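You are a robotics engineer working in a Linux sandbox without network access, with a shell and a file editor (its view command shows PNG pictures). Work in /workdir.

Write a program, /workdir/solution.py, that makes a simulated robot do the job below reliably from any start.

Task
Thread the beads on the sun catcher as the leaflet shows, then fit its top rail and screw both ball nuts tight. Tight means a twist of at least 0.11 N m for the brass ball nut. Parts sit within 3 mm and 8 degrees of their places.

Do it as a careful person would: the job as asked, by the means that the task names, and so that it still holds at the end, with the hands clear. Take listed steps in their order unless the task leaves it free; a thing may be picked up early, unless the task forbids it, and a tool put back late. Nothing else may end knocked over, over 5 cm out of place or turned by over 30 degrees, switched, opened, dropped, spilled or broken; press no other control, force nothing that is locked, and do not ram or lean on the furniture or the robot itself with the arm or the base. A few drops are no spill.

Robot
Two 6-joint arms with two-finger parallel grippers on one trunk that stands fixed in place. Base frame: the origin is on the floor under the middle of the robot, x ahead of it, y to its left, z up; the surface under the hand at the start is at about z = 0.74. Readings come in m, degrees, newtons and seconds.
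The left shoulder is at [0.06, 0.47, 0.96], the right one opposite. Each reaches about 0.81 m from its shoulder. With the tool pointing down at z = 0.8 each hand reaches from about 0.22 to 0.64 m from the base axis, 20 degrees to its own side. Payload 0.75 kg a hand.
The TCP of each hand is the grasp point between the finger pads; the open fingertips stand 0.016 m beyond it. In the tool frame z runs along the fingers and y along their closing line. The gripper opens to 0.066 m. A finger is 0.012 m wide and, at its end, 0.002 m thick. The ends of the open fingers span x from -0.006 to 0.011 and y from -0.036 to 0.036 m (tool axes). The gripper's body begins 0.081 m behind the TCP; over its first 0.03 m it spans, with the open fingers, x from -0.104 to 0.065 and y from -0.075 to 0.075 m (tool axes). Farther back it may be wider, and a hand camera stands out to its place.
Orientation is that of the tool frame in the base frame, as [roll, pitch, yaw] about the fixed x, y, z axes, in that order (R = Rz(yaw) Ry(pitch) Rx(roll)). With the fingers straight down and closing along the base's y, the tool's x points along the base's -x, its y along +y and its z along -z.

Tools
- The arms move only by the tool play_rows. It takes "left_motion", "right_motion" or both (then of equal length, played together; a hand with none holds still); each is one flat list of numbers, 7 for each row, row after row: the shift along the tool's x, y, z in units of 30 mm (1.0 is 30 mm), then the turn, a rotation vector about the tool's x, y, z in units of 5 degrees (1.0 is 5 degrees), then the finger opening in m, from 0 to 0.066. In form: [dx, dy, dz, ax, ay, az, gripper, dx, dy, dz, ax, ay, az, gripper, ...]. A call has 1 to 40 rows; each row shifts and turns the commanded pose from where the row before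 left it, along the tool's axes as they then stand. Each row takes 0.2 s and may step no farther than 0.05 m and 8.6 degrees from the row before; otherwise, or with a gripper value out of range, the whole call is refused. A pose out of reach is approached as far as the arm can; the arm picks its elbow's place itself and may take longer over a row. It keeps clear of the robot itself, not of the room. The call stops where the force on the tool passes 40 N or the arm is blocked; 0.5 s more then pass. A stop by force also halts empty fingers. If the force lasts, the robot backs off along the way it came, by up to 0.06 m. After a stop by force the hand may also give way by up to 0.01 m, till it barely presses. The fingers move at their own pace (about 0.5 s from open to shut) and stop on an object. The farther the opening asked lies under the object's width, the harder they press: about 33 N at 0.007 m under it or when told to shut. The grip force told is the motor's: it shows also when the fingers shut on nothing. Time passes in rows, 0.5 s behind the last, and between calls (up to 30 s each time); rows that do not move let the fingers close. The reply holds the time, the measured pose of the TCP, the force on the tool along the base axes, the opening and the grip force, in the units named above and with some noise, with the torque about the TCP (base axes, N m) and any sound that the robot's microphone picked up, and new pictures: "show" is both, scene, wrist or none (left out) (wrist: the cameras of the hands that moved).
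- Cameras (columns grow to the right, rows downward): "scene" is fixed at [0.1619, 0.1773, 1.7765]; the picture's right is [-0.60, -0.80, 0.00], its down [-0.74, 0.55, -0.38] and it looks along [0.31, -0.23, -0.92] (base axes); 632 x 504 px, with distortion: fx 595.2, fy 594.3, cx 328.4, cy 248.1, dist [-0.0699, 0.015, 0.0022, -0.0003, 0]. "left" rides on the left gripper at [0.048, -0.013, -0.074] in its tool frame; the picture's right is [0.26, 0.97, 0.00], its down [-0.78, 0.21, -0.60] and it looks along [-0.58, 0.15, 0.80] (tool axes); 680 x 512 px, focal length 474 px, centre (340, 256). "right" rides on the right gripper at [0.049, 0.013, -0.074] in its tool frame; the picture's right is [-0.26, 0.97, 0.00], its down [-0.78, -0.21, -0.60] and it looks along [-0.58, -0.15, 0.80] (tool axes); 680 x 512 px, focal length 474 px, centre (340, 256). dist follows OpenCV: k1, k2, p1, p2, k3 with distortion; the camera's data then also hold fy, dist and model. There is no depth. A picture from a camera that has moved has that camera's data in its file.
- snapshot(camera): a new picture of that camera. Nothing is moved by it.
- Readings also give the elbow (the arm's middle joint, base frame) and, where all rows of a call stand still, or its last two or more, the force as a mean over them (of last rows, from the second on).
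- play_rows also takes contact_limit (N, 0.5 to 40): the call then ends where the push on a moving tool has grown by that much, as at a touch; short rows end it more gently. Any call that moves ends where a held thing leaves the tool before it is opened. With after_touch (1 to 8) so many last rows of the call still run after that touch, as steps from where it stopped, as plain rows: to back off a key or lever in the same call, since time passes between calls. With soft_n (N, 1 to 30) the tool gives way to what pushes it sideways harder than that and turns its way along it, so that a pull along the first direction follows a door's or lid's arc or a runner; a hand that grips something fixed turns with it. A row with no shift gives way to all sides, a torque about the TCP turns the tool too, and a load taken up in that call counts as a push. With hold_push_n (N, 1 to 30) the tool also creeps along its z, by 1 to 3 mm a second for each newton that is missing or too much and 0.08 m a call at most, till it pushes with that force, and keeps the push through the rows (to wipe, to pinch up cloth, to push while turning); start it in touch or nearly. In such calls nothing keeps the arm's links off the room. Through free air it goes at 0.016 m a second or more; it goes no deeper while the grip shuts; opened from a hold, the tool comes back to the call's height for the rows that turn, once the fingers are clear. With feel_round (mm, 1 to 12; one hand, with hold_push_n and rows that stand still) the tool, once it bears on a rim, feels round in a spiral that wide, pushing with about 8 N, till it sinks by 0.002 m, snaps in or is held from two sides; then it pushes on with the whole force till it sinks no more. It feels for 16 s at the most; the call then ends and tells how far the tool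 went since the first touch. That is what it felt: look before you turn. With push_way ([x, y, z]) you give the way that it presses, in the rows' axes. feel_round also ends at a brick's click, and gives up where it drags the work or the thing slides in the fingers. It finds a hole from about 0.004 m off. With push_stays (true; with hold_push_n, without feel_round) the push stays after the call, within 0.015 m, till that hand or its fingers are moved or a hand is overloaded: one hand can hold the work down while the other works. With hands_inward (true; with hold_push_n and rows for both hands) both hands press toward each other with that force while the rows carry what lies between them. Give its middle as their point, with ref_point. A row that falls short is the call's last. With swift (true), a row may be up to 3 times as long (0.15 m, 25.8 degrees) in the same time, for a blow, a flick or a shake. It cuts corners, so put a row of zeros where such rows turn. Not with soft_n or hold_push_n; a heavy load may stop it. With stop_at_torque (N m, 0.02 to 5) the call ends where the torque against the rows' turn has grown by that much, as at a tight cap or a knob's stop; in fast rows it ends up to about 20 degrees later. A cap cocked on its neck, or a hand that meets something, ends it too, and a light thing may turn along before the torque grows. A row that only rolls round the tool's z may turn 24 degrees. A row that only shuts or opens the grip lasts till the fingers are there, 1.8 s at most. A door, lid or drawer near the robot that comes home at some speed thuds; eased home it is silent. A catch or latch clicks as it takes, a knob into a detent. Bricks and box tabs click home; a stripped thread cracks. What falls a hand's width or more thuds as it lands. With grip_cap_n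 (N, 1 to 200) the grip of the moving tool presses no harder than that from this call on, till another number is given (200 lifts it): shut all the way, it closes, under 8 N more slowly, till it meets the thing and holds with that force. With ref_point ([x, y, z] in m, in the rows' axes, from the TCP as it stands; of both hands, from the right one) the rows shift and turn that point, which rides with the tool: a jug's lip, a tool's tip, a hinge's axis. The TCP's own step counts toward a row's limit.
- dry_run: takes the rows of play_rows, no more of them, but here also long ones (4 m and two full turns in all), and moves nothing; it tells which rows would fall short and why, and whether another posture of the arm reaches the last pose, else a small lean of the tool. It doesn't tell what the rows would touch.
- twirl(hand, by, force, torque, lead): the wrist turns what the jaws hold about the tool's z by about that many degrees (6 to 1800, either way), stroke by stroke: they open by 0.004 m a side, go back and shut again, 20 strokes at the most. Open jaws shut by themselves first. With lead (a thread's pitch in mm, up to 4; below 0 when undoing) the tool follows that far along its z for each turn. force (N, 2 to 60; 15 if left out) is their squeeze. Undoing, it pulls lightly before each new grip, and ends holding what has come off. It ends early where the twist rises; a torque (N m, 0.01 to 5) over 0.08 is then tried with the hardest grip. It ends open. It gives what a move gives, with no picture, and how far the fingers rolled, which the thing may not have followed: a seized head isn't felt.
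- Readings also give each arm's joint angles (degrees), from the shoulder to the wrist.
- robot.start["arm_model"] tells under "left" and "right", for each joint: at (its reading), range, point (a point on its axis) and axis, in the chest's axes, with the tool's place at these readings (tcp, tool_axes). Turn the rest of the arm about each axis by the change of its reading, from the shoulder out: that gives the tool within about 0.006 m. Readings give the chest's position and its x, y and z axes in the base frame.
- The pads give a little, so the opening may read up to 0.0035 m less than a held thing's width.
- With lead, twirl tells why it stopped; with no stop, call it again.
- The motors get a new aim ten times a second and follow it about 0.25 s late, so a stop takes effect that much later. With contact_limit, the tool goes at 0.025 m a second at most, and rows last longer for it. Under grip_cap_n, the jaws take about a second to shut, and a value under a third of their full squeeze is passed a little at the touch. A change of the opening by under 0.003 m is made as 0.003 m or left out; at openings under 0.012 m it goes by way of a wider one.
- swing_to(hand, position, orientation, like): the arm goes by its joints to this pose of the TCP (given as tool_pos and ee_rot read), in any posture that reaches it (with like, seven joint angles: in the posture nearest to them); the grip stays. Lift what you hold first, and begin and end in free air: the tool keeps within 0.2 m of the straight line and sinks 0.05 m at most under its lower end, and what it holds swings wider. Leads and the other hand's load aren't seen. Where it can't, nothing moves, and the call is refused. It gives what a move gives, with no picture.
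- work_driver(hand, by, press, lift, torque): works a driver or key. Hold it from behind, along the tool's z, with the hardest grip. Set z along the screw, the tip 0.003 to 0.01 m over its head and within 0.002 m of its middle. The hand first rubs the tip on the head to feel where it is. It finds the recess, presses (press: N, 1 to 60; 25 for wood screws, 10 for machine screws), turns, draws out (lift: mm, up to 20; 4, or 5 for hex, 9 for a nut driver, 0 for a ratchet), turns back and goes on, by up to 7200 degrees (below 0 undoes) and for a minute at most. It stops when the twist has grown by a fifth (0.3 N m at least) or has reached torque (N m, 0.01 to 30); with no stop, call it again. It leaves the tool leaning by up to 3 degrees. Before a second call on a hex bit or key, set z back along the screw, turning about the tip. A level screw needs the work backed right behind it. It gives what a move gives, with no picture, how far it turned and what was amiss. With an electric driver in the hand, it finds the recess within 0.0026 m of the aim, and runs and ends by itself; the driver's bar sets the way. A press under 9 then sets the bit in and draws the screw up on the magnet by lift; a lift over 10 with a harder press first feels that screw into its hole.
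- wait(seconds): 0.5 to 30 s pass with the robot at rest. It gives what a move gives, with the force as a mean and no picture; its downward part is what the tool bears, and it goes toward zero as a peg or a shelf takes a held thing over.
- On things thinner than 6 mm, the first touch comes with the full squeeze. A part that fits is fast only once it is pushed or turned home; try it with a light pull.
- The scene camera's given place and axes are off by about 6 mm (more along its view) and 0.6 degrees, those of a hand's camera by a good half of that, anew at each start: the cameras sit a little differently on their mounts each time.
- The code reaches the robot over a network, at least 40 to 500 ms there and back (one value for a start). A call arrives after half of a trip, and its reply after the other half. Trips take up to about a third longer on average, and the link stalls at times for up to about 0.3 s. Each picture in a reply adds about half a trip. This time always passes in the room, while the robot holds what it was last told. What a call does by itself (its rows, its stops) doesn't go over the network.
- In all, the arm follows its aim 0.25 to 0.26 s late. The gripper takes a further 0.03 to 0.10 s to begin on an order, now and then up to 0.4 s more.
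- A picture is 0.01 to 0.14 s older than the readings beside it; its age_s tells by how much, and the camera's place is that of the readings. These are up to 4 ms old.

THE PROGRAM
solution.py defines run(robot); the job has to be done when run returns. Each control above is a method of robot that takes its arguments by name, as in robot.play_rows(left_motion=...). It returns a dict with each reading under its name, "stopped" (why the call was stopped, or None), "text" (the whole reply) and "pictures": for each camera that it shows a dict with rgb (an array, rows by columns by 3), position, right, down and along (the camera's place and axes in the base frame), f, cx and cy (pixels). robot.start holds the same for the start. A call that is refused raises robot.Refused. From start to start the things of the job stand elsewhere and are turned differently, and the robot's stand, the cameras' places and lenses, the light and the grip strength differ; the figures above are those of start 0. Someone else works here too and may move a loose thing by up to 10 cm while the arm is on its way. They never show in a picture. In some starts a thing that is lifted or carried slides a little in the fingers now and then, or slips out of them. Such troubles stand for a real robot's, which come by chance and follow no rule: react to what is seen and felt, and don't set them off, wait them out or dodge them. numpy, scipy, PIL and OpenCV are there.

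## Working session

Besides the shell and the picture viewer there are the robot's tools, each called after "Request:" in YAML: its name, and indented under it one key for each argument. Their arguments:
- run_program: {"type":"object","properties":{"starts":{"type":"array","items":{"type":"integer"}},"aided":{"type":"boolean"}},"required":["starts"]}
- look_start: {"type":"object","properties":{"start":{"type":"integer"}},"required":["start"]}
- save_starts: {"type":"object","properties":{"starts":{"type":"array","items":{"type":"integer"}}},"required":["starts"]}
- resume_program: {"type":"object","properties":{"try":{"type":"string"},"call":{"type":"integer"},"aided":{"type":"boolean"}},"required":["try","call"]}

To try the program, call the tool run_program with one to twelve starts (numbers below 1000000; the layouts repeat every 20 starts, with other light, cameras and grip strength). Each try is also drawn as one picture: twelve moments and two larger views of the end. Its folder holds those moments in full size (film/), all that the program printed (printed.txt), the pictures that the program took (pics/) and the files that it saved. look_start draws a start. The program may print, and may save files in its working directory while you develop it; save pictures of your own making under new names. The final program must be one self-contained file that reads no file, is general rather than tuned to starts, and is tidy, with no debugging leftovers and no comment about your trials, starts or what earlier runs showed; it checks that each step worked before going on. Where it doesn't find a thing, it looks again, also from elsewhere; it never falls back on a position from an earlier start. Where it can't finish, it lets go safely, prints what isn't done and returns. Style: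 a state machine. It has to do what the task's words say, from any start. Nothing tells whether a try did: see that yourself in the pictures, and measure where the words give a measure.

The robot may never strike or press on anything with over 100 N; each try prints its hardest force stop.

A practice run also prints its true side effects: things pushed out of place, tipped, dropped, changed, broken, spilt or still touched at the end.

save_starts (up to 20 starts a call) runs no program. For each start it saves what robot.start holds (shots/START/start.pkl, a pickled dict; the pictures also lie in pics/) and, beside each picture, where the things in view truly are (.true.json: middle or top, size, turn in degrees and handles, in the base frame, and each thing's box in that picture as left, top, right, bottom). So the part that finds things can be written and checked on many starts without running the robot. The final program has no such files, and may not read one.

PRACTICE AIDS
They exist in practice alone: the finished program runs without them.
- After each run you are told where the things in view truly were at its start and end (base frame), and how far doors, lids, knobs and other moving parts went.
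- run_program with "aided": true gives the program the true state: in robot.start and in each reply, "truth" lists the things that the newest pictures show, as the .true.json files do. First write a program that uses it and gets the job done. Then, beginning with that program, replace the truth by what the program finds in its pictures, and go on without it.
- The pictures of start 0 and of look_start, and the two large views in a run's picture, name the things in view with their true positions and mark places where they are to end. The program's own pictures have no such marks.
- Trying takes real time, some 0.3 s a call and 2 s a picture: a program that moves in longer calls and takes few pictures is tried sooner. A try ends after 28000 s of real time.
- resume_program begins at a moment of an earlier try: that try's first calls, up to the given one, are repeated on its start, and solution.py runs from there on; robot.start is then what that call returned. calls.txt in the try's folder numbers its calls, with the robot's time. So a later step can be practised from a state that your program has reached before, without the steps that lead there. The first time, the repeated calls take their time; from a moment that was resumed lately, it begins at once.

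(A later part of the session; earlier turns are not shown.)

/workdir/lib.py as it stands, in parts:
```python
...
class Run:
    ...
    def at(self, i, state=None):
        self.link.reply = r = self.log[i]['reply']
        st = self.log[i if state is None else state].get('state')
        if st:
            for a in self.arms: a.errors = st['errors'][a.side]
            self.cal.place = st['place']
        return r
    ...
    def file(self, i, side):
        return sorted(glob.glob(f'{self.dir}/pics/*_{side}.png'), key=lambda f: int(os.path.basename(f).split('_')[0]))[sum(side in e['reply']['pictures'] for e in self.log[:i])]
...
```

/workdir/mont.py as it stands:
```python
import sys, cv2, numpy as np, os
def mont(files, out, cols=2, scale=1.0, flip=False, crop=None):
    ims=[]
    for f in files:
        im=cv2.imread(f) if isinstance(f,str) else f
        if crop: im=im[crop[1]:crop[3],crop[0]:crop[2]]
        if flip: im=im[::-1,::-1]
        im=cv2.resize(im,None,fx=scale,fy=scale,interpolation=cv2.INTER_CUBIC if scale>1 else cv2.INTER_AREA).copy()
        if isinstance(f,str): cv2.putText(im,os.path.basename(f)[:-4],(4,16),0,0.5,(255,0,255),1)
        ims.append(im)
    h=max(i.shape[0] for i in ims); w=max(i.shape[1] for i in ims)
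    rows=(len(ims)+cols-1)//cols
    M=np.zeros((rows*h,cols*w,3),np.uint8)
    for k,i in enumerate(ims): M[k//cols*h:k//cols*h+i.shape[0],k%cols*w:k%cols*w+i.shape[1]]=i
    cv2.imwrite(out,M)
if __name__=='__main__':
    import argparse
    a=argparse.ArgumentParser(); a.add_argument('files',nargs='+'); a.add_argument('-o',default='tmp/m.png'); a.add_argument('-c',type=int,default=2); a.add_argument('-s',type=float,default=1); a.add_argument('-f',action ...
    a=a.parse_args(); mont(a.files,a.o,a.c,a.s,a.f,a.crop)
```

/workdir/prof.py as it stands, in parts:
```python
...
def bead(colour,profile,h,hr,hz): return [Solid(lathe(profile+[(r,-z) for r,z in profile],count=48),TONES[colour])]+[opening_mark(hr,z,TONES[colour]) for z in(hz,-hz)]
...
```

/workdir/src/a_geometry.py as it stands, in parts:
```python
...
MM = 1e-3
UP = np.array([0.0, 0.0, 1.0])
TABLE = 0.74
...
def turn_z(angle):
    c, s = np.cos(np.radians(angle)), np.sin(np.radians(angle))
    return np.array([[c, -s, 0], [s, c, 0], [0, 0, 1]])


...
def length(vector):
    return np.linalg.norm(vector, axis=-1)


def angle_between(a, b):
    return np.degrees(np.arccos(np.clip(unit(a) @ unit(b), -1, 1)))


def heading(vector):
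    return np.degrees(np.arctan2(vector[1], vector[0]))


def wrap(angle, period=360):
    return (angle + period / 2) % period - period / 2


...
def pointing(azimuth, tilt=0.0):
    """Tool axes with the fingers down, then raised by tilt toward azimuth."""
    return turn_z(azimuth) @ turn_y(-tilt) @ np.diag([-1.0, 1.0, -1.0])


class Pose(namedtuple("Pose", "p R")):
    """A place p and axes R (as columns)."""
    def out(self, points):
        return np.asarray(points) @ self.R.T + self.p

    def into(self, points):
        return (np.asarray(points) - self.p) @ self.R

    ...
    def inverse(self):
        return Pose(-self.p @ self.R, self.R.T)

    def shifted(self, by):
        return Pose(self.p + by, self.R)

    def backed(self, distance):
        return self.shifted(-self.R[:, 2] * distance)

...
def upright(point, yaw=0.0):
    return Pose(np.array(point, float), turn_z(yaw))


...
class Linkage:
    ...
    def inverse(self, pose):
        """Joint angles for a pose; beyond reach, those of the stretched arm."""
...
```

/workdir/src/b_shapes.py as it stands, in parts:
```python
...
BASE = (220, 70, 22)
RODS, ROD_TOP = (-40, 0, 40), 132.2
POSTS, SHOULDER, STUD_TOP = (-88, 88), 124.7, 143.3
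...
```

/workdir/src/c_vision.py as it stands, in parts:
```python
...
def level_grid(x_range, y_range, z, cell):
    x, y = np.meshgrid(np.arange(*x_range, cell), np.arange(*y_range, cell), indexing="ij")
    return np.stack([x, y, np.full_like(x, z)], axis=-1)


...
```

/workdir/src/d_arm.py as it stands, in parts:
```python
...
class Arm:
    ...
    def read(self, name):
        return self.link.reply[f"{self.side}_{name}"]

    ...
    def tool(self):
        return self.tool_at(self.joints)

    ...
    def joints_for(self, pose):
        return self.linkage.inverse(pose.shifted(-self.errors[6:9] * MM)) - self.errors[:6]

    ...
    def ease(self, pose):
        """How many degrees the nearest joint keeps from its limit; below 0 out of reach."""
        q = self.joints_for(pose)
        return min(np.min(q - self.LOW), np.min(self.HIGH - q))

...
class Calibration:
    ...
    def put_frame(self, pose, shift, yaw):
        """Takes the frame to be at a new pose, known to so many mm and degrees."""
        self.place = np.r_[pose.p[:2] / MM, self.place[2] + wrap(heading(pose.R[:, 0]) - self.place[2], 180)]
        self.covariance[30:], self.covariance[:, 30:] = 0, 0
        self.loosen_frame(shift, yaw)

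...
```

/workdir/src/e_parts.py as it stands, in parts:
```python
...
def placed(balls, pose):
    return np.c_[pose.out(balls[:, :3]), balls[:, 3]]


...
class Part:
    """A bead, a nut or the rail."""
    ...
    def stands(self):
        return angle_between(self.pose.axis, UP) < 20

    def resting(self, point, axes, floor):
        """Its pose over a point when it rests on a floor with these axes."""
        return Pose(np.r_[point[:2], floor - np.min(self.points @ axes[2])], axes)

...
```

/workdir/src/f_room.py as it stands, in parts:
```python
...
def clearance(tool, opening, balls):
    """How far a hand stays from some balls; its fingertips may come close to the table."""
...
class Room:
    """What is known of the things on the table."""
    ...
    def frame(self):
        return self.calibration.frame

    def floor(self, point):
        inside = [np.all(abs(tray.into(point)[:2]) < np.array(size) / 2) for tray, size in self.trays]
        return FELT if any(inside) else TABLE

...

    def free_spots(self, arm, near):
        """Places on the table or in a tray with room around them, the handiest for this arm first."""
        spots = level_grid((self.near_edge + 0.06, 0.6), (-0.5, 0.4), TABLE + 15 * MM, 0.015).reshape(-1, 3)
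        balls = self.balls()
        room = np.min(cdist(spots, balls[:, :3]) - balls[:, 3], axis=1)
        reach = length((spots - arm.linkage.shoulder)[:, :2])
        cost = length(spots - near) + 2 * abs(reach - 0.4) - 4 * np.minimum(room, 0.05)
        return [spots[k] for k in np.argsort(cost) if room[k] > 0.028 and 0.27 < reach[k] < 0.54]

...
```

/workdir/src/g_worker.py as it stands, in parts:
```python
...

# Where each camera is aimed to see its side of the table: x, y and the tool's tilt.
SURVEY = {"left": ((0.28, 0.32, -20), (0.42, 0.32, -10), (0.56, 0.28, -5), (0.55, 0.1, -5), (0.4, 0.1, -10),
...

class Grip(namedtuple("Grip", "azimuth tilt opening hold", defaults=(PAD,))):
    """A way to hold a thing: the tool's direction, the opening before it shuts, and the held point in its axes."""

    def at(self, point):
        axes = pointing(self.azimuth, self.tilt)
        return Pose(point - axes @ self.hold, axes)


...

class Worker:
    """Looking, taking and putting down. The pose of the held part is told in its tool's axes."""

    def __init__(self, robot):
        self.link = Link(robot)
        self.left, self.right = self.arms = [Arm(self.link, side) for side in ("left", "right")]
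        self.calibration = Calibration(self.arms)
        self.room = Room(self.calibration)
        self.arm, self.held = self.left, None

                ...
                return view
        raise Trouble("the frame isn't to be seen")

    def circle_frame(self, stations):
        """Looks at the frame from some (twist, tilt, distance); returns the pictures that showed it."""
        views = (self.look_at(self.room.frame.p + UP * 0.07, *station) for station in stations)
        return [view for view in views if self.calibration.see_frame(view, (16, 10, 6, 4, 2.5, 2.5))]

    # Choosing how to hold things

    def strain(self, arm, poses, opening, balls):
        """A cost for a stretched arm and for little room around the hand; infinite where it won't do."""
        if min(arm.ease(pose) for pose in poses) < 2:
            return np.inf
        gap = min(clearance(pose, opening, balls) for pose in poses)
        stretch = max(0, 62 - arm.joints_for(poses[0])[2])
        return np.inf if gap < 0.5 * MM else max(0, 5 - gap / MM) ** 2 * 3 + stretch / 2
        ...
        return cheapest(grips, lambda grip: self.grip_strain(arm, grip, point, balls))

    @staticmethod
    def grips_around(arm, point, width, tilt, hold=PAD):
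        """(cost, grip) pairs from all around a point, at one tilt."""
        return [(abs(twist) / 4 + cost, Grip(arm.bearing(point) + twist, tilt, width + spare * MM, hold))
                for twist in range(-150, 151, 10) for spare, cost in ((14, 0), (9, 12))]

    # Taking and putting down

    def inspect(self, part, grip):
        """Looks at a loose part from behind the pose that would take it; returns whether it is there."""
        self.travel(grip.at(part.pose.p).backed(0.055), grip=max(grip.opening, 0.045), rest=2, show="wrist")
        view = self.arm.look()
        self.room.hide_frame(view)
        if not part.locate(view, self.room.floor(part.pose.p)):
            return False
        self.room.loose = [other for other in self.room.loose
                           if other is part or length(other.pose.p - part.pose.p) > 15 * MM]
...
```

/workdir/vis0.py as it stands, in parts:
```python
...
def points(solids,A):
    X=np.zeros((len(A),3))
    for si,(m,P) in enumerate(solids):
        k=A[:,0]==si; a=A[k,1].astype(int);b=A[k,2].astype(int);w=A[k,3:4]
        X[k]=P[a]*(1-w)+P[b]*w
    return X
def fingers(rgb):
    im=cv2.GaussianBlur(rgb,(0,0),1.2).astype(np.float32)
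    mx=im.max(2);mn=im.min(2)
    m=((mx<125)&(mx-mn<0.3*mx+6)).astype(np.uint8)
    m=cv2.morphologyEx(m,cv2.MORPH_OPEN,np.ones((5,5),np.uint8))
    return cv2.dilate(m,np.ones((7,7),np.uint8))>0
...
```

```bash
cd /workdir; cut -c1-200 runs/015_start0/notes.txt | head -70
```

```text
[25 59s] calibrated 16 [580.75 -67.34 -93.37] [-0.41  0.41 -0.8   0.24  3.6  -2.61  3.84  0.38 -1.83  0.29  0.34  0.33  2.83 -0.15  1.14] [ 1.8   0.25 -0.57 -3.56 -1.2   6.33 -3.84 -0.37 -2.36 -0.38 -
[38 89s] surveyed 18 ['rail', 'nut', 'nut']
[39 95s] frame grip Grip(azimuth=np.float64(37.711915581572825), tilt=30, opening=0.022, hold=array([0.  , 0.  , 0.01])) 6.79
[40 99s] frame [-0.03 -0.01 -0.08 -0.59 -0.38 -0.08] [23. 63. 46. 33. 62.  0.  1.  0.] [27. 72. 59. 39. 81.  0.  1.  0.]
[45 107s] hover 4 [-0.2   0.2  -2.14]
[46 108s] frame [-0.08  0.08 -0.05 -0.74 -0.33 -0.13] [35. 62. 59. 35. 78.  0.  0.  0.] [37. 73. 84. 61. 86.  0.  0.  0.]
[48 111s] rod at [ 4.5  -0.01 10.07]
[50 116s] lifted [-6.03 -5.49  9.7 ] 0.0
[51 121s] carried [-0.59 -5.73 23.78] 0.0
[53 124s] set down 11.36
```

```bash
cd /workdir && python - <<'E'
from lib import *
R=Run('015_start0')
for i in range(48,56):
    r=R.at(i); print(i,R.arms[1].tool.p/MM,r['right_contact_force'],r['right_opening'],[ (t['centre'],t['yaw'],t['tilt']) for t in r.get('truth',[]) if 'frame' in t['name']])
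mont([R.file(i,'right') for i in (46,50,51,56)],'tmp/m.png',2,.8,True)
E
```

```text
48 [579.32 -68.19 871.05] [-0.3, 0.8, 2.0] 0.0218 [([0.582, -0.07, 0.812], -94.0, 0)]
49 [579.52 -68.38 870.54] [-1.8, 0.2, 3.2] 0.0035 [([0.582, -0.07, 0.812], -94.0, 0)]
50 [573.29 -73.68 880.75] [-1.3, -0.5, -7.0] 0.0035 [([0.575, -0.076, 0.822], -93.0, 1)]
51 [ 418.68 -117.22  894.83] [2.7, 2.9, -6.7] 0.0035 [([0.419, -0.116, 0.837], -60.0, 1)]
52 [ 418.5  -113.06  885.21] [0.0, 1.3, -1.2] 0.0035 [([0.419, -0.115, 0.827], -57.0, 4)]
53 [ 416.93 -109.26  880.4 ] [0.0, 2.6, 1.0] 0.0037 [([0.417, -0.114, 0.822], -55.0, 7)]
54 [ 417.61 -110.01  880.21] [-1.2, 0.4, 0.6] 0.0296 [([0.41, -0.116, 0.822], -55.0, 6)]
55 [ 415.06 -113.49  895.12] [-0.2, -0.2, -1.2] 0.0296 [([0.41, -0.116, 0.822], -55.0, 6)]
```

View /workdir/tmp/m.png

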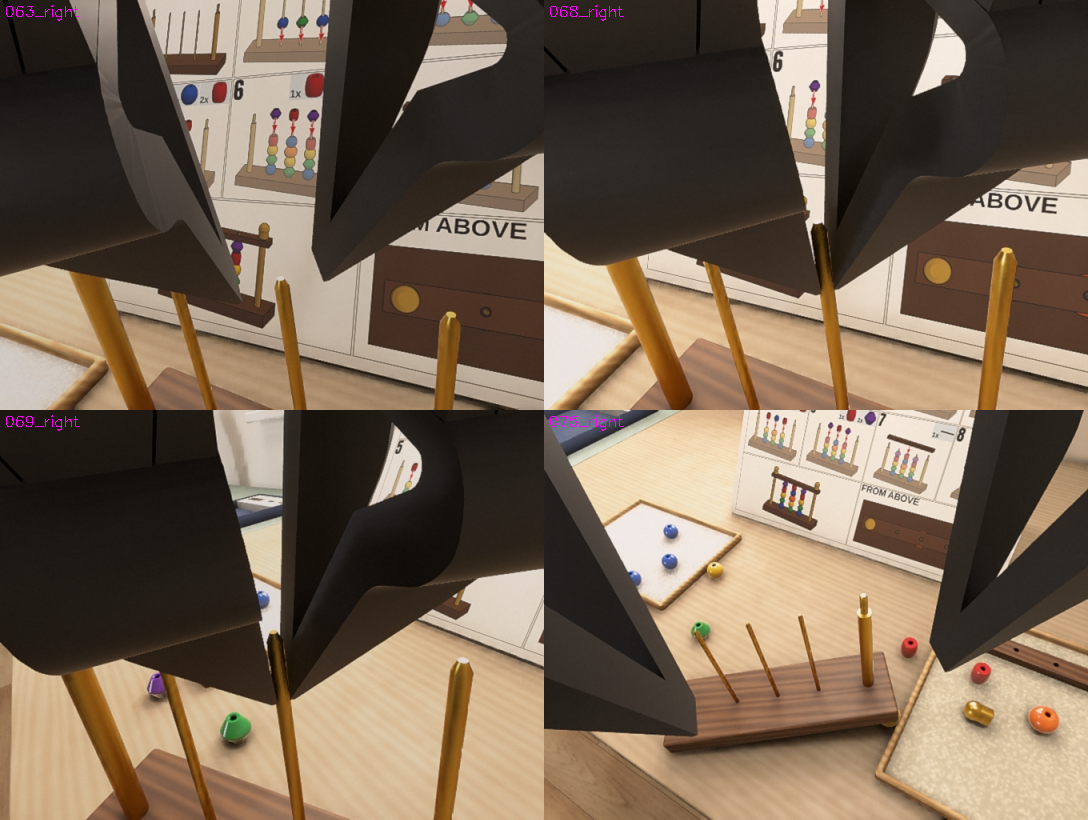

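```bash
cd /workdir
cat > t9.py <<'E'
from lib import *
ROOMS=pickle.load(open('tmp/rooms.pkl','rb'))
def load(name):
    R=Run(name); R.at(len(R.log)-1); d=ROOMS[name]; room=Room(R.cal)
    room.loose=[Part(k,Pose(*p)) for k,p in d['loose']]; room.trays=[(Pose(*t),s) for t,s in d['trays']]; room.leaflet=Pose(*d['leaflet']); room.near_edge=d['edge']; room.fixtures=d['fixtures']
    return R,room
if __name__=='__main__':
  for name in ROOMS:
    R,room=load(name); L,Rr=R.arms
    others=np.vstack([room.fixtures]+[placed(p.balls,p.pose) for p in room.loose]); others=others[others[:,2]<.79]
    best=[]
    def rr(f):
        return max(length((f.out([x*MM,0,0])-Rr.linkage.shoulder)[:2]) for x in POSTS), max(length((f.out([x*MM,0,0])-L.linkage.shoulder)[:2]) for x in RODS)
    for x in np.arange(.24,.5,.01):
        for y in np.arange(-.2,.06,.01):
            for yaw in range(-90,90,10):
                f=upright([x,y,TABLE],yaw); a,b=rr(f)
                if a>.58 or b>.74: continue
                d=abs(f.into(others[:,:3])[:,:2])-[.11,.035]
                gap=np.min(length(np.maximum(d,0))-others[:,3])
                edge=x-abs(f.R[0,0])*.11-abs(f.R[0,1])*.035-room.near_edge
                if gap>.015 and edge>.015: best.append((max(a-.53,b-.66),x,y,yaw,a,b,gap))
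    print(name[4:],'edge %.2f'%room.near_edge,'now',room.calibration.place.round(),np.round(rr(room.frame),3),'best',np.round(min(best),3) if best else None, L.linkage.shoulder)
E
python t9.py | sed 's/\[ *0.06.*//'; python - <<'E'
import sys; sys.path.insert(0,'/workdir')
import pickle
print({tuple(pickle.load(open(f'/workdir/shots/{s}/start.pkl','rb'))['arm_model']['left']['point'][1]) for s in range(20)})
E
```

```text
start0 edge 0.30 now [581. -68. -93.] [0.72 0.78] best [  0.01   0.35  -0.1  -90.     0.54   0.68   0.03] 
start1 edge 0.25 now [512. -48.  54.] [0.7 0.7] best [  0.     0.38  -0.06 -40.     0.53   0.66   0.02] 
start3 edge 0.20 now [408. -85.  38.] [0.61 0.66] best [ -0.03   0.33  -0.06 -30.     0.5    0.63   0.07] 
start4 edge 0.25 now [442.  12. -31.] [0.63 0.64] best [  0.03   0.34  -0.05 -70.     0.56   0.63   0.02] 
start6 edge 0.30 now [464. -11.  16.] [0.69 0.65] best [  0.04   0.43  -0.05 -40.     0.57   0.68   0.02] 
start7 edge 0.19 now [398. -75. -25.] [0.55 0.68] best [ -0.03   0.33  -0.06 -30.     0.5    0.63   0.08] 
start9 edge 0.25 now [ 483. -111.    5.] [0.63 0.74] best [ -0.     0.3   -0.1  -90.     0.52   0.66   0.02] 
start2 edge 0.26 now [ 443. -149.   59.] [0.58 0.75] best [ 0.02  0.36 -0.11 70.    0.55  0.68  0.02] 
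start5 edge 0.20 now [380. -98.  18.] [0.57 0.66] best [ -0.03   0.33  -0.06 -30.     0.5    0.63   0.07] 
start8 edge 0.19 now [371. -50.  11.] [0.59 0.62] best [ -0.03   0.33  -0.06 -30.     0.5    0.63   0.03] 
start10 edge 0.17 now [369.  -4.  -6.] [0.6  0.59] best [ -0.03   0.31  -0.07 -20.     0.5    0.62   0.01] 
start11 edge 0.29 now [486. -40.   2.] [0.67 0.69] best [  0.01   0.35  -0.1  -90.     0.54   0.68   0.02] 
start12 edge 0.24 now [528. -27.  81.] [0.72 0.71] best [ -0.     0.3   -0.09 -90.     0.53   0.65   0.02] 
start13 edge 0.19 now [470.   9. -86.] [0.7  0.65] best [ -0.03   0.33  -0.06 -30.     0.5    0.63   0.02] 
start14 edge 0.20 now [395. -60.  32.] [0.61 0.63] best [ -0.03   0.33  -0.06 -30.     0.5    0.63   0.06] 
start15 edge 0.30 now [ 529. -107.  -19.] [0.65 0.78] best [  0.01   0.35  -0.1  -90.     0.54   0.68   0.03] 
start16 edge 0.30 now [ 486. -150.  -15.] [0.59 0.78] best [  0.02   0.36  -0.1  -90.     0.55   0.68   0.02] 
start17 edge 0.20 now [401. -86.  32.] [0.6  0.65] best [ -0.03   0.33  -0.06 -30.     0.5    0.63   0.06] 
start18 edge 0.20 now [467. -67.  86.] [0.64 0.7 ] best [ -0.02   0.33  -0.06 -40.     0.51   0.63   0.06] 
{(0.06, 0.47, 0.0)}
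```

```bash
cd /workdir && cat > src/g_plans.py <<'E'


# ------------------------------------------------------------------- plans

SAFE = 0.935  # A tool at this height clears the frame, also with a part in its fingers.
PAD = np.array([3.6, 0, 10]) * MM  # The middle of the finger pads, in the tool's axes.
ROD_HOLD = ROD_TOP - 12  # The height at which the frame is carried by its middle rod, in mm.


class Grip(namedtuple("Grip", "azimuth tilt opening hold", defaults=(PAD,))):
    """A way to hold a thing: the tool's direction, the opening before it shuts, and the held point in its axes."""

    @property
    def axes(self):
        return pointing(self.azimuth, self.tilt)

    def at(self, point):
        return Pose(point - self.axes @ self.hold, self.axes)


def raised(pose, z=SAFE):
    return pose.shifted(UP * max(z - pose.p[2], 0))


def cheapest(options, extra=lambda option: 0.0):
    """The best of some (cost, option) pairs, where an extra cost is slow to reckon; (inf, None) if none will do."""
    best = np.inf, None
    for cost, option in sorted(options, key=lambda pair: pair[0]):
        if cost >= best[0]:
            break
        cost += extra(option)
        if cost < best[0]:
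            best = cost, option
    return best


def strain(arm, poses, opening, balls):
    """A cost for a stretched arm and for little room around the hand; infinite where it won't do."""
    if any(arm.ease(pose) < 2 for pose in poses):
        return np.inf
    gap = np.inf
    for pose in poses:
        gap = min(gap, clearance(pose, opening, balls))
        if gap < 0.5 * MM:
            return np.inf
    return 3 * max(0, 5 - gap / MM) ** 2 + max(0, 62 - arm.joints_for(poses[0])[2]) / 2


def grip_strain(arm, grip, point, balls):
    """The strain of coming to a point with a grip, and of leaving upward."""
    pose = grip.at(point)
    back = pose.backed(0.055)
    way = [pose, back, raised(back), raised(pose), pose.shifted(UP * 0.04), back.shifted(UP * 0.04)]
    return strain(arm, way, grip.opening, balls)


def best_grip(arm, point, width, tilt, balls, hold=PAD, azimuths=None):
    """The best grip at one tilt for a thing of this width, from any side or from the given ones."""
    bearing = arm.bearing(point)
    azimuths = bearing + np.arange(-150, 151, 10) if azimuths is None else azimuths
    grips = [(abs(wrap(azimuth - bearing)) / 5 + cost, Grip(azimuth, tilt, width + spare * MM, hold))
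             for azimuth in azimuths for spare, cost in ((14, 0), (9, 12))]
    return cheapest(grips, lambda grip: grip_strain(arm, grip, point, balls))


def frame_path(start, goal):
    """Poses from one place of the frame to another; it begins to turn once it is under way."""
    yaw = heading(start.R[:, 0])
    change = wrap(heading(goal.R[:, 0]) - yaw)
    count = int(max(length(goal.p - start.p) / 0.03, abs(change) / 10)) + 2
    return [upright(start.p + (goal.p - start.p) * share, yaw + change * max(0, (share - 0.25) / 0.75))
            for share in np.arange(1, count + 1) / count]


def base_gap(middles, yaw, balls):
    """How far the frame's base stays from some balls, seen from above, for one or more places."""
    offsets = (balls[:, :3] - np.reshape(middles, (-1, 1, 3))) @ turn_z(yaw)
    return np.min(length(np.maximum(abs(offsets[..., :2]) - np.array(BASE[:2]) * MM / 2, 0)) - balls[:, 3], axis=1)


Pick = namedtuple("Pick", "arm part grip")
Turn = namedtuple("Turn", "grip spot axes")
Carry = namedtuple("Carry", "arm grip goal lift")


class Planner:
    """Chooses grips and places. Each method returns (cost, choice), or (inf, None)."""

    def __init__(self, room, arms):
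        self.room, self.arms = room, arms
        self.left, self.right = arms

    def any_grip(self, arm, part, balls=None, tilts=(20, 30, 10, 0, 40, -15, 48, -28)):
        """Some grip by which an arm can look at a part and take it."""
        balls = self.room.balls(part) if balls is None else balls
        for rank, tilt in enumerate(tilts):
            cost, grip = best_grip(arm, part.pose.p, part.width, tilt, balls)
            if grip:
                return cost + 5 * rank, grip
        return np.inf, None

    def threading(self, arm, bead, x):
        """The grips, at one tilt, to take a standing bead and to bring it to the rod at x."""
        tip = self.room.frame.out([x * MM, 0, ROD_TOP * MM])
        at_bead, at_rod = self.room.balls(bead), self.room.balls(rods=[rod for rod in RODS if rod != x])
        options = []
        for tilt in range(10, 46, 5):
            if abs(tilt - 22) / 2 > cheapest(options)[0]:
                continue
            cost, over_rod = best_grip(arm, tip + UP * 5 * MM, bead.width, tilt, at_rod)
            if over_rod:
                more, grip = best_grip(arm, bead.pose.p, bead.width, tilt, at_bead)
                options.append((cost + more + abs(tilt - 22) / 2, (grip, over_rod)))
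        return cheapest(options)

    def rail_grip(self, rail):
        yaw = heading(rail.pose.R[:, 0])
        balls, hold = self.room.balls(rail), np.array([3.6, 0, 12.3]) * MM
        options = [best_grip(self.right, rail.pose.p, rail.width, tilt, balls, hold, (yaw, yaw + 180))
                   for tilt in (0, 10, -10, 20, -20)]
        return cheapest([(cost + 2 * abs(grip.tilt), grip) for cost, grip in options if grip])

    def nut_grip(self, nut):
        """An upright grip with the nut on the tool's axis, so that rolling the tool turns it."""
        return best_grip(self.right, nut.pose.p, nut.width, 0, self.room.balls(nut), np.array([0, 0, 8.2]) * MM)

    def setting_down(self, arm, part, tilt, rise, azimuths=None):
        """A free spot, and tool axes at a tilt, to set a part down whose middle ends rise above the floor."""
        balls = self.room.balls(part)
        options = []
        for rank, spot in enumerate(self.room.free_spots(arm, part)[:60]):
            if rank > cheapest(options)[0]:
                break
            point = np.r_[spot[:2], self.room.floor(spot) + rise]
            cost, grip = best_grip(arm, point, part.width, tilt, balls, azimuths=azimuths)
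            options += [(cost + rank, (point, grip.axes))] if grip else []
        return cheapest(options)

    def standing_up(self, arm, part):
        """Takes a lying part at one tilt and sets it down at another, so that it stands."""
        balls, rise = self.room.balls(part), part.points[:, 2].max()
        places = {}

        def place(tilt):
            if tilt not in places:
                places[tilt] = self.setting_down(arm, part, tilt, rise)
            return places[tilt]

        options = []
        for axis in (part.pose.axis, -part.pose.axis)[:1 if part.kind == "nut" else 2]:
            lean = angle_between(axis, UP)
            for first in (-32, -25, -15, 0, 15, 30, 40, 48):
                for sense in (1, -1):
                    last = int(np.clip(5 * round((first + sense * lean) / 5), -32, 50))
                    left = abs(lean - abs(last - first))
                    if left < 19:
                        azimuths = heading(axis * sense) + np.array([0, -8, 8])
                        options.append((left + max(abs(first - 9), abs(last - 9)) / 4, (first, last, azimuths)))
        best = np.inf, None
        for cost, (first, last, azimuths) in sorted(options, key=lambda pair: pair[0]):
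            for rank, azimuth in enumerate(azimuths):
                more, grip = best_grip(arm, part.pose.p, part.width, first, balls, azimuths=[azimuth])
                total = cost + more + 15 * (rank > 0)
                if total < best[0] and total + place(last)[0] < best[0]:
                    best = total + place(last)[0], Turn(grip, *place(last)[1])
        return best

    def moving(self, arm, part, handy):
        """Takes a part as it lies and sets it down, turned about the upright, where handy(part) costs least."""
        balls = self.room.balls(part)
        across = None if part.stands else heading(part.pose.axis) + np.array([0, 180, -15, 15, 165, 195])
        cost, grip = cheapest([(cost + abs(tilt - 10) / 4, grip) for tilt in range(-30, 46, 5) for cost, grip in
                               [best_grip(arm, part.pose.p, part.width, tilt, balls, azimuths=across)]])
        if not grip:
            return np.inf, None
        pose, rise = part.pose, part.pose.p[2] - self.room.floor(part.pose.p)
        options = []
        for spot in self.room.free_spots(arm, part)[:40:4]:
            point = np.r_[spot[:2], self.room.floor(spot) + rise]
            for azimuth in arm.bearing(point) + np.arange(-150, 151, 30):
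                turned = grip._replace(azimuth=azimuth)
                if grip_strain(arm, turned, point, balls) < 30:
                    part.pose = Pose(point, turned.axes @ grip.axes.T @ pose.R)
                    options.append((handy(part)[0], Turn(grip, point, turned.axes)))
                    part.pose = pose
            if cheapest(options)[0] < 60:
                break
        return cheapest(options)

    def reach_cost(self, middles, yaw):
        """How badly the arms have to stretch to work on the frame at some places."""
        def farthest(arm, xs):
            spots = np.reshape(middles, (-1, 1, 3)) + np.outer(xs, turn_z(yaw)[:, 0]) * MM
            return length((spots - arm.linkage.shoulder)[..., :2]).max(axis=1) / MM

        posts, rods = farthest(self.right, POSTS), farthest(self.left, RODS)
        cost = np.maximum(posts - 505, 0) ** 2 / 40 + np.maximum(rods - 640, 0) ** 2 / 50
        return np.where((posts < 562) & (rods < 700), cost, np.inf)

    def crowding(self, frame):
        """How hard the loose parts near the frame are to take with the frame at a place."""
        near = [part for part in self.room.loose if part.kind != "rail" and length(part.pose.p - frame.p) < 0.2]
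        costs = [min(self.any_grip(arm, part, self.room.balls(part, frame))[0]
                     for arm in ([self.right] if part.kind == "nut" else self.arms)) for part in near]
        return sum(min(cost / 3, 150) for cost in costs)

    def carrying(self, goal):
        """The arm, grip and lift to carry the frame to a goal."""
        start, others = self.room.frame, self.room.balls(frame=upright([0, 0, 0]))
        path = frame_path(start, goal)
        low, high = others[abs(others[:, 2] - TABLE) < 0.045], others[others[:, 2] > TABLE + 0.03]
        gaps = [min(base_gap(pose.p, heading(pose.R[:, 0]), balls)[0] for pose in path) for balls in (low, high)]
        if gaps[1] < 8 * MM:
            return np.inf, None
        lift = 0.014 if gaps[0] > 8 * MM else 0.042
        point, balls = start.p + UP * ROD_HOLD * MM, self.room.balls(rods=(RODS[0], RODS[2]))
        change = wrap(heading(goal.R[:, 0]) - heading(start.R[:, 0]))

        def effort(choice):
            arm, grip = choice
            way = [raised(pose @ start.inverse() @ grip.at(point), TABLE + ROD_HOLD * MM + lift + 0.045) for pose in path]
            return grip_strain(arm, grip, point, balls) + strain(arm, way, 0.0, others)

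        choices = [(abs(tilt - 20) / 3 + max(abs(twist), abs(end)) / 5, (arm, Grip(arm.bearing(point) + twist, tilt, 0.022)))
                   for arm in self.arms for tilt in range(0, 46, 5) for twist in range(-100, 101, 10)
                   for end in [wrap(arm.bearing(point) + twist + change - arm.bearing(goal.p))]]
        cost, choice = cheapest(choices, effort)
        return (cost + 20 * (lift > 0.02), Carry(*choice, goal, lift)) if choice else (np.inf, None)

    def frame_place(self):
        """A way to carry the frame to a free place where both arms can work on it."""
        start, others = self.room.frame, self.room.balls(frame=upright([0, 0, 0]))
        others = others[(abs(others[:, 2] - TABLE) < 0.04) & (abs(others[:, 1] + 0.06) < 0.3)]
        grid = level_grid((0.26, 0.5), (-0.2, 0.06), TABLE, 5 * MM).reshape(-1, 3)
        places = []
        for change in range(-110, 111, 5):
            yaw = heading(start.R[:, 0]) + change
            margins = grid[:, 0] - abs(turn_z(yaw)[0, :2]) @ BASE[:2] * MM / 2 - self.room.near_edge
            middles = grid[(self.reach_cost(grid, yaw) < np.inf) & (margins > 5 * MM)]
            margins = margins[(self.reach_cost(grid, yaw) < np.inf) & (margins > 5 * MM)]
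            gaps = base_gap(middles, yaw, others)
            costs = (self.reach_cost(middles, yaw) + np.maximum(30 - gaps / MM, 0) ** 2 / 8 + abs(change) / 6
                     + np.maximum(35 - margins / MM, 0) ** 2 / 25 + 60 * length(middles - start.p))
            places += [(cost, middle, yaw) for cost, middle, gap in zip(costs, middles, gaps) if gap > 10 * MM]
        tried, best = [], (np.inf, None)
        for cost, middle, yaw in sorted(places, key=lambda place: place[0]):
            if len(tried) == 25 or cost >= best[0]:
                break
            if all(length(middle - other) / 0.02 + abs(yaw - turned) / 20 > 1 for other, turned in tried):
                tried.append((middle, yaw))
                more, carry = self.carrying(upright(middle, yaw))
                if cost + more < best[0]:
                    best = cheapest([best, (cost + more + self.crowding(carry.goal), carry)])
        return best
E
python - <<'E'
s=open('src/f_room.py').read()
s=s.replace('''    def free_spots(self, arm, near):
        """Places on the table or in a tray with room around them, the handiest for this arm first."""''','''    def free_spots(self, arm, part):
        """Places for a part, on the table or in a tray, with room around them; the handiest for this arm first."""''').replace("        balls = self.balls()\n        room =","        balls = self.balls(part)\n        room =").replace("length(spots - near)","length(spots - part.pose.p)")
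open('src/f_room.py','w').write(s)
E
mv src/g_worker.py src/h_worker.py; mv src/h_job.py src/i_job.py
python - <<'E'
s=open('/workdir/src/h_worker.py').read()
a=s.index("SAFE = "); b=s.index("# Where each camera")
s=s[:a]+s[b:]
a=s.index("class Grip("); b=s.index("class Worker:")
s=s[:a]+s[b:]
a=s.index("    # Choosing how to hold"); b=s.index("    # Taking and putting down")
s=s[:a]+s[b:].replace("    # Taking and putting down\n\n","")
s=s.replace("        self.arm, self.held = self.left, None","        self.planner = Planner(self.room, self.arms)\n        self.arm, self.held = self.left, None")
open('/workdir/src/h_worker.py','w').write(s)
E
cat > t10.py <<'E'
from t9 import *
for name in ROOMS:
    R,room=load(name); P=Planner(room,R.arms)
    room.loose=[p for p in room.loose if any(p.kind in t['name'] and length(t['centre'][:2]-p.pose.p[:2])<.012 for t in ROOMS[name]['truth']) or p.kind in('nut','rail')]
    for p in room.loose: p.pose=p.resting(p.pose.p,p.pose.R,room.floor(p.pose.p))
    t0=time.time(); c,k=P.frame_place(); t1=time.time()-t0
    if not k: print(name,'NO PLACE'); continue
    was=R.cal.place.copy(); R.cal.put_frame(k.goal,1,1)
    t0=time.time()
    worst=sorted((round(min(min(P.threading(a,p,x)[0] for x in (RODS if 0 else (0,))) for a in R.arms),0),p.kind) for p in room.loose if p.kind not in('nut','rail'))[-2:]
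    t2=time.time()-t0
    rail=[P.rail_grip(p) for p in room.loose if p.kind=='rail'][0]
    print(name[9:],was.round(),'->',R.cal.place.round(),k.arm.side,round(k.grip.azimuth-k.arm.bearing(k.goal.p)),k.grip.tilt,k.lift,'cost %.0f reach %.0f'%(c,P.reach_cost(k.goal.p,heading(k.goal.R[:,0]))[0]),'%.1fs'%t1,[(float(a),b) for a,b in worst],'%.1fs'%t2,'rail',round(rail[0]),rail[1] and rail[1].tilt)
E
python t10.py
```

```text
0 [581. -68. -93.] -> [ 345. -100.  -88.] right -5 35 0.042 cost 121 reach 50 0.9s [(25.0, 'green'), (30.0, 'blue')] 3.6s rail 16 0
1 [512. -48.  54.] -> [380. -60. -36.] right 31 35 0.014 cost 111 reach 21 12.1s [(18.0, 'yellow'), (inf, 'yellow')] 2.5s rail 14 0
3 [408. -85.  38.] -> [345. -65. -32.] right 33 20 0.014 cost 29 reach 0 3.4s [(17.0, 'purple'), (22.0, 'yellow')] 3.3s rail 15 0
4 [442.  12. -31.] -> [ 295. -100.  -91.] left 37 25 0.042 cost 97 reach 6 0.4s [(17.0, 'green'), (43.0, 'purple')] 2.7s rail 14 0Traceback (most recent call last):
  File "/workdir/t10.py", line 13, in <module>
    print(name[9:],was.round(),'->',R.cal.place.round(),k.arm.side,round(k.grip.azimuth-k.arm.bearing(k.goal.p)),k.grip.tilt,k.lift,'cost %.0f reach %.0f'%(c,P.reach_cost(k.goal.p,heading(k.goal.R[:,0]))[0]),'%.1fs'%t1,[(float(a),b) for a,b in worst],'%.1fs'%t2,'rail',round(rail[0]),rail[1] and rail[1].tilt)
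                                                                                                                                                                                                                                                                             ~~~~~^^^^^^^^^
OverflowError: cannot convert float infinity to integer
```

```bash
cd /workdir; ls; wc -l src/*.py; cat build.py
```

```text
base.py
build.py
cal0.py
e1.py
e2.py
e3.py
e4.py
err.py
err2.py
fing.py
geo.py
lib.py
mont.py
pics
prof.py
runs
shots
solution.py
src
start0
t1.py
t10.py
t2.py
t3.py
t4.py
t5.py
t6.py
t7.py
t8.py
t9.py
tips.py
tmp
vis0.py
  163 src/a_geometry.py
   82 src/b_shapes.py
  238 src/c_vision.py
  308 src/d_arm.py
   44 src/dev.py
   97 src/e_parts.py
  135 src/f_room.py
  254 src/g_plans.py
  167 src/h_worker.py
  101 src/i_job.py
 1589 total
"""python build.py            -> final solution.py
   python build.py dev [extra.py] [K=V ...] -> with logging (and an experiment that overrides things)"""
import glob, sys
text = "".join(open(f).read() for f in sorted(glob.glob("/workdir/src/[a-z]_*.py")))
if len(sys.argv) == 1:
    text = "".join(l for l in text.splitlines(True) if not l.rstrip().endswith("# DEV"))
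else:
    flags = dict(a.split("=") for a in sys.argv[2:] if "=" in a)
    text += f"\n\nFLAGS = {flags!r}\n" + open("/workdir/src/dev.py").read()
    for a in sys.argv[2:]:
        if "=" not in a: text += "\n" + open(a).read()
compile(text, "solution.py", "exec")
open("/workdir/solution.py", "w").write(text)
print(text.count("\n"), "lines")
```

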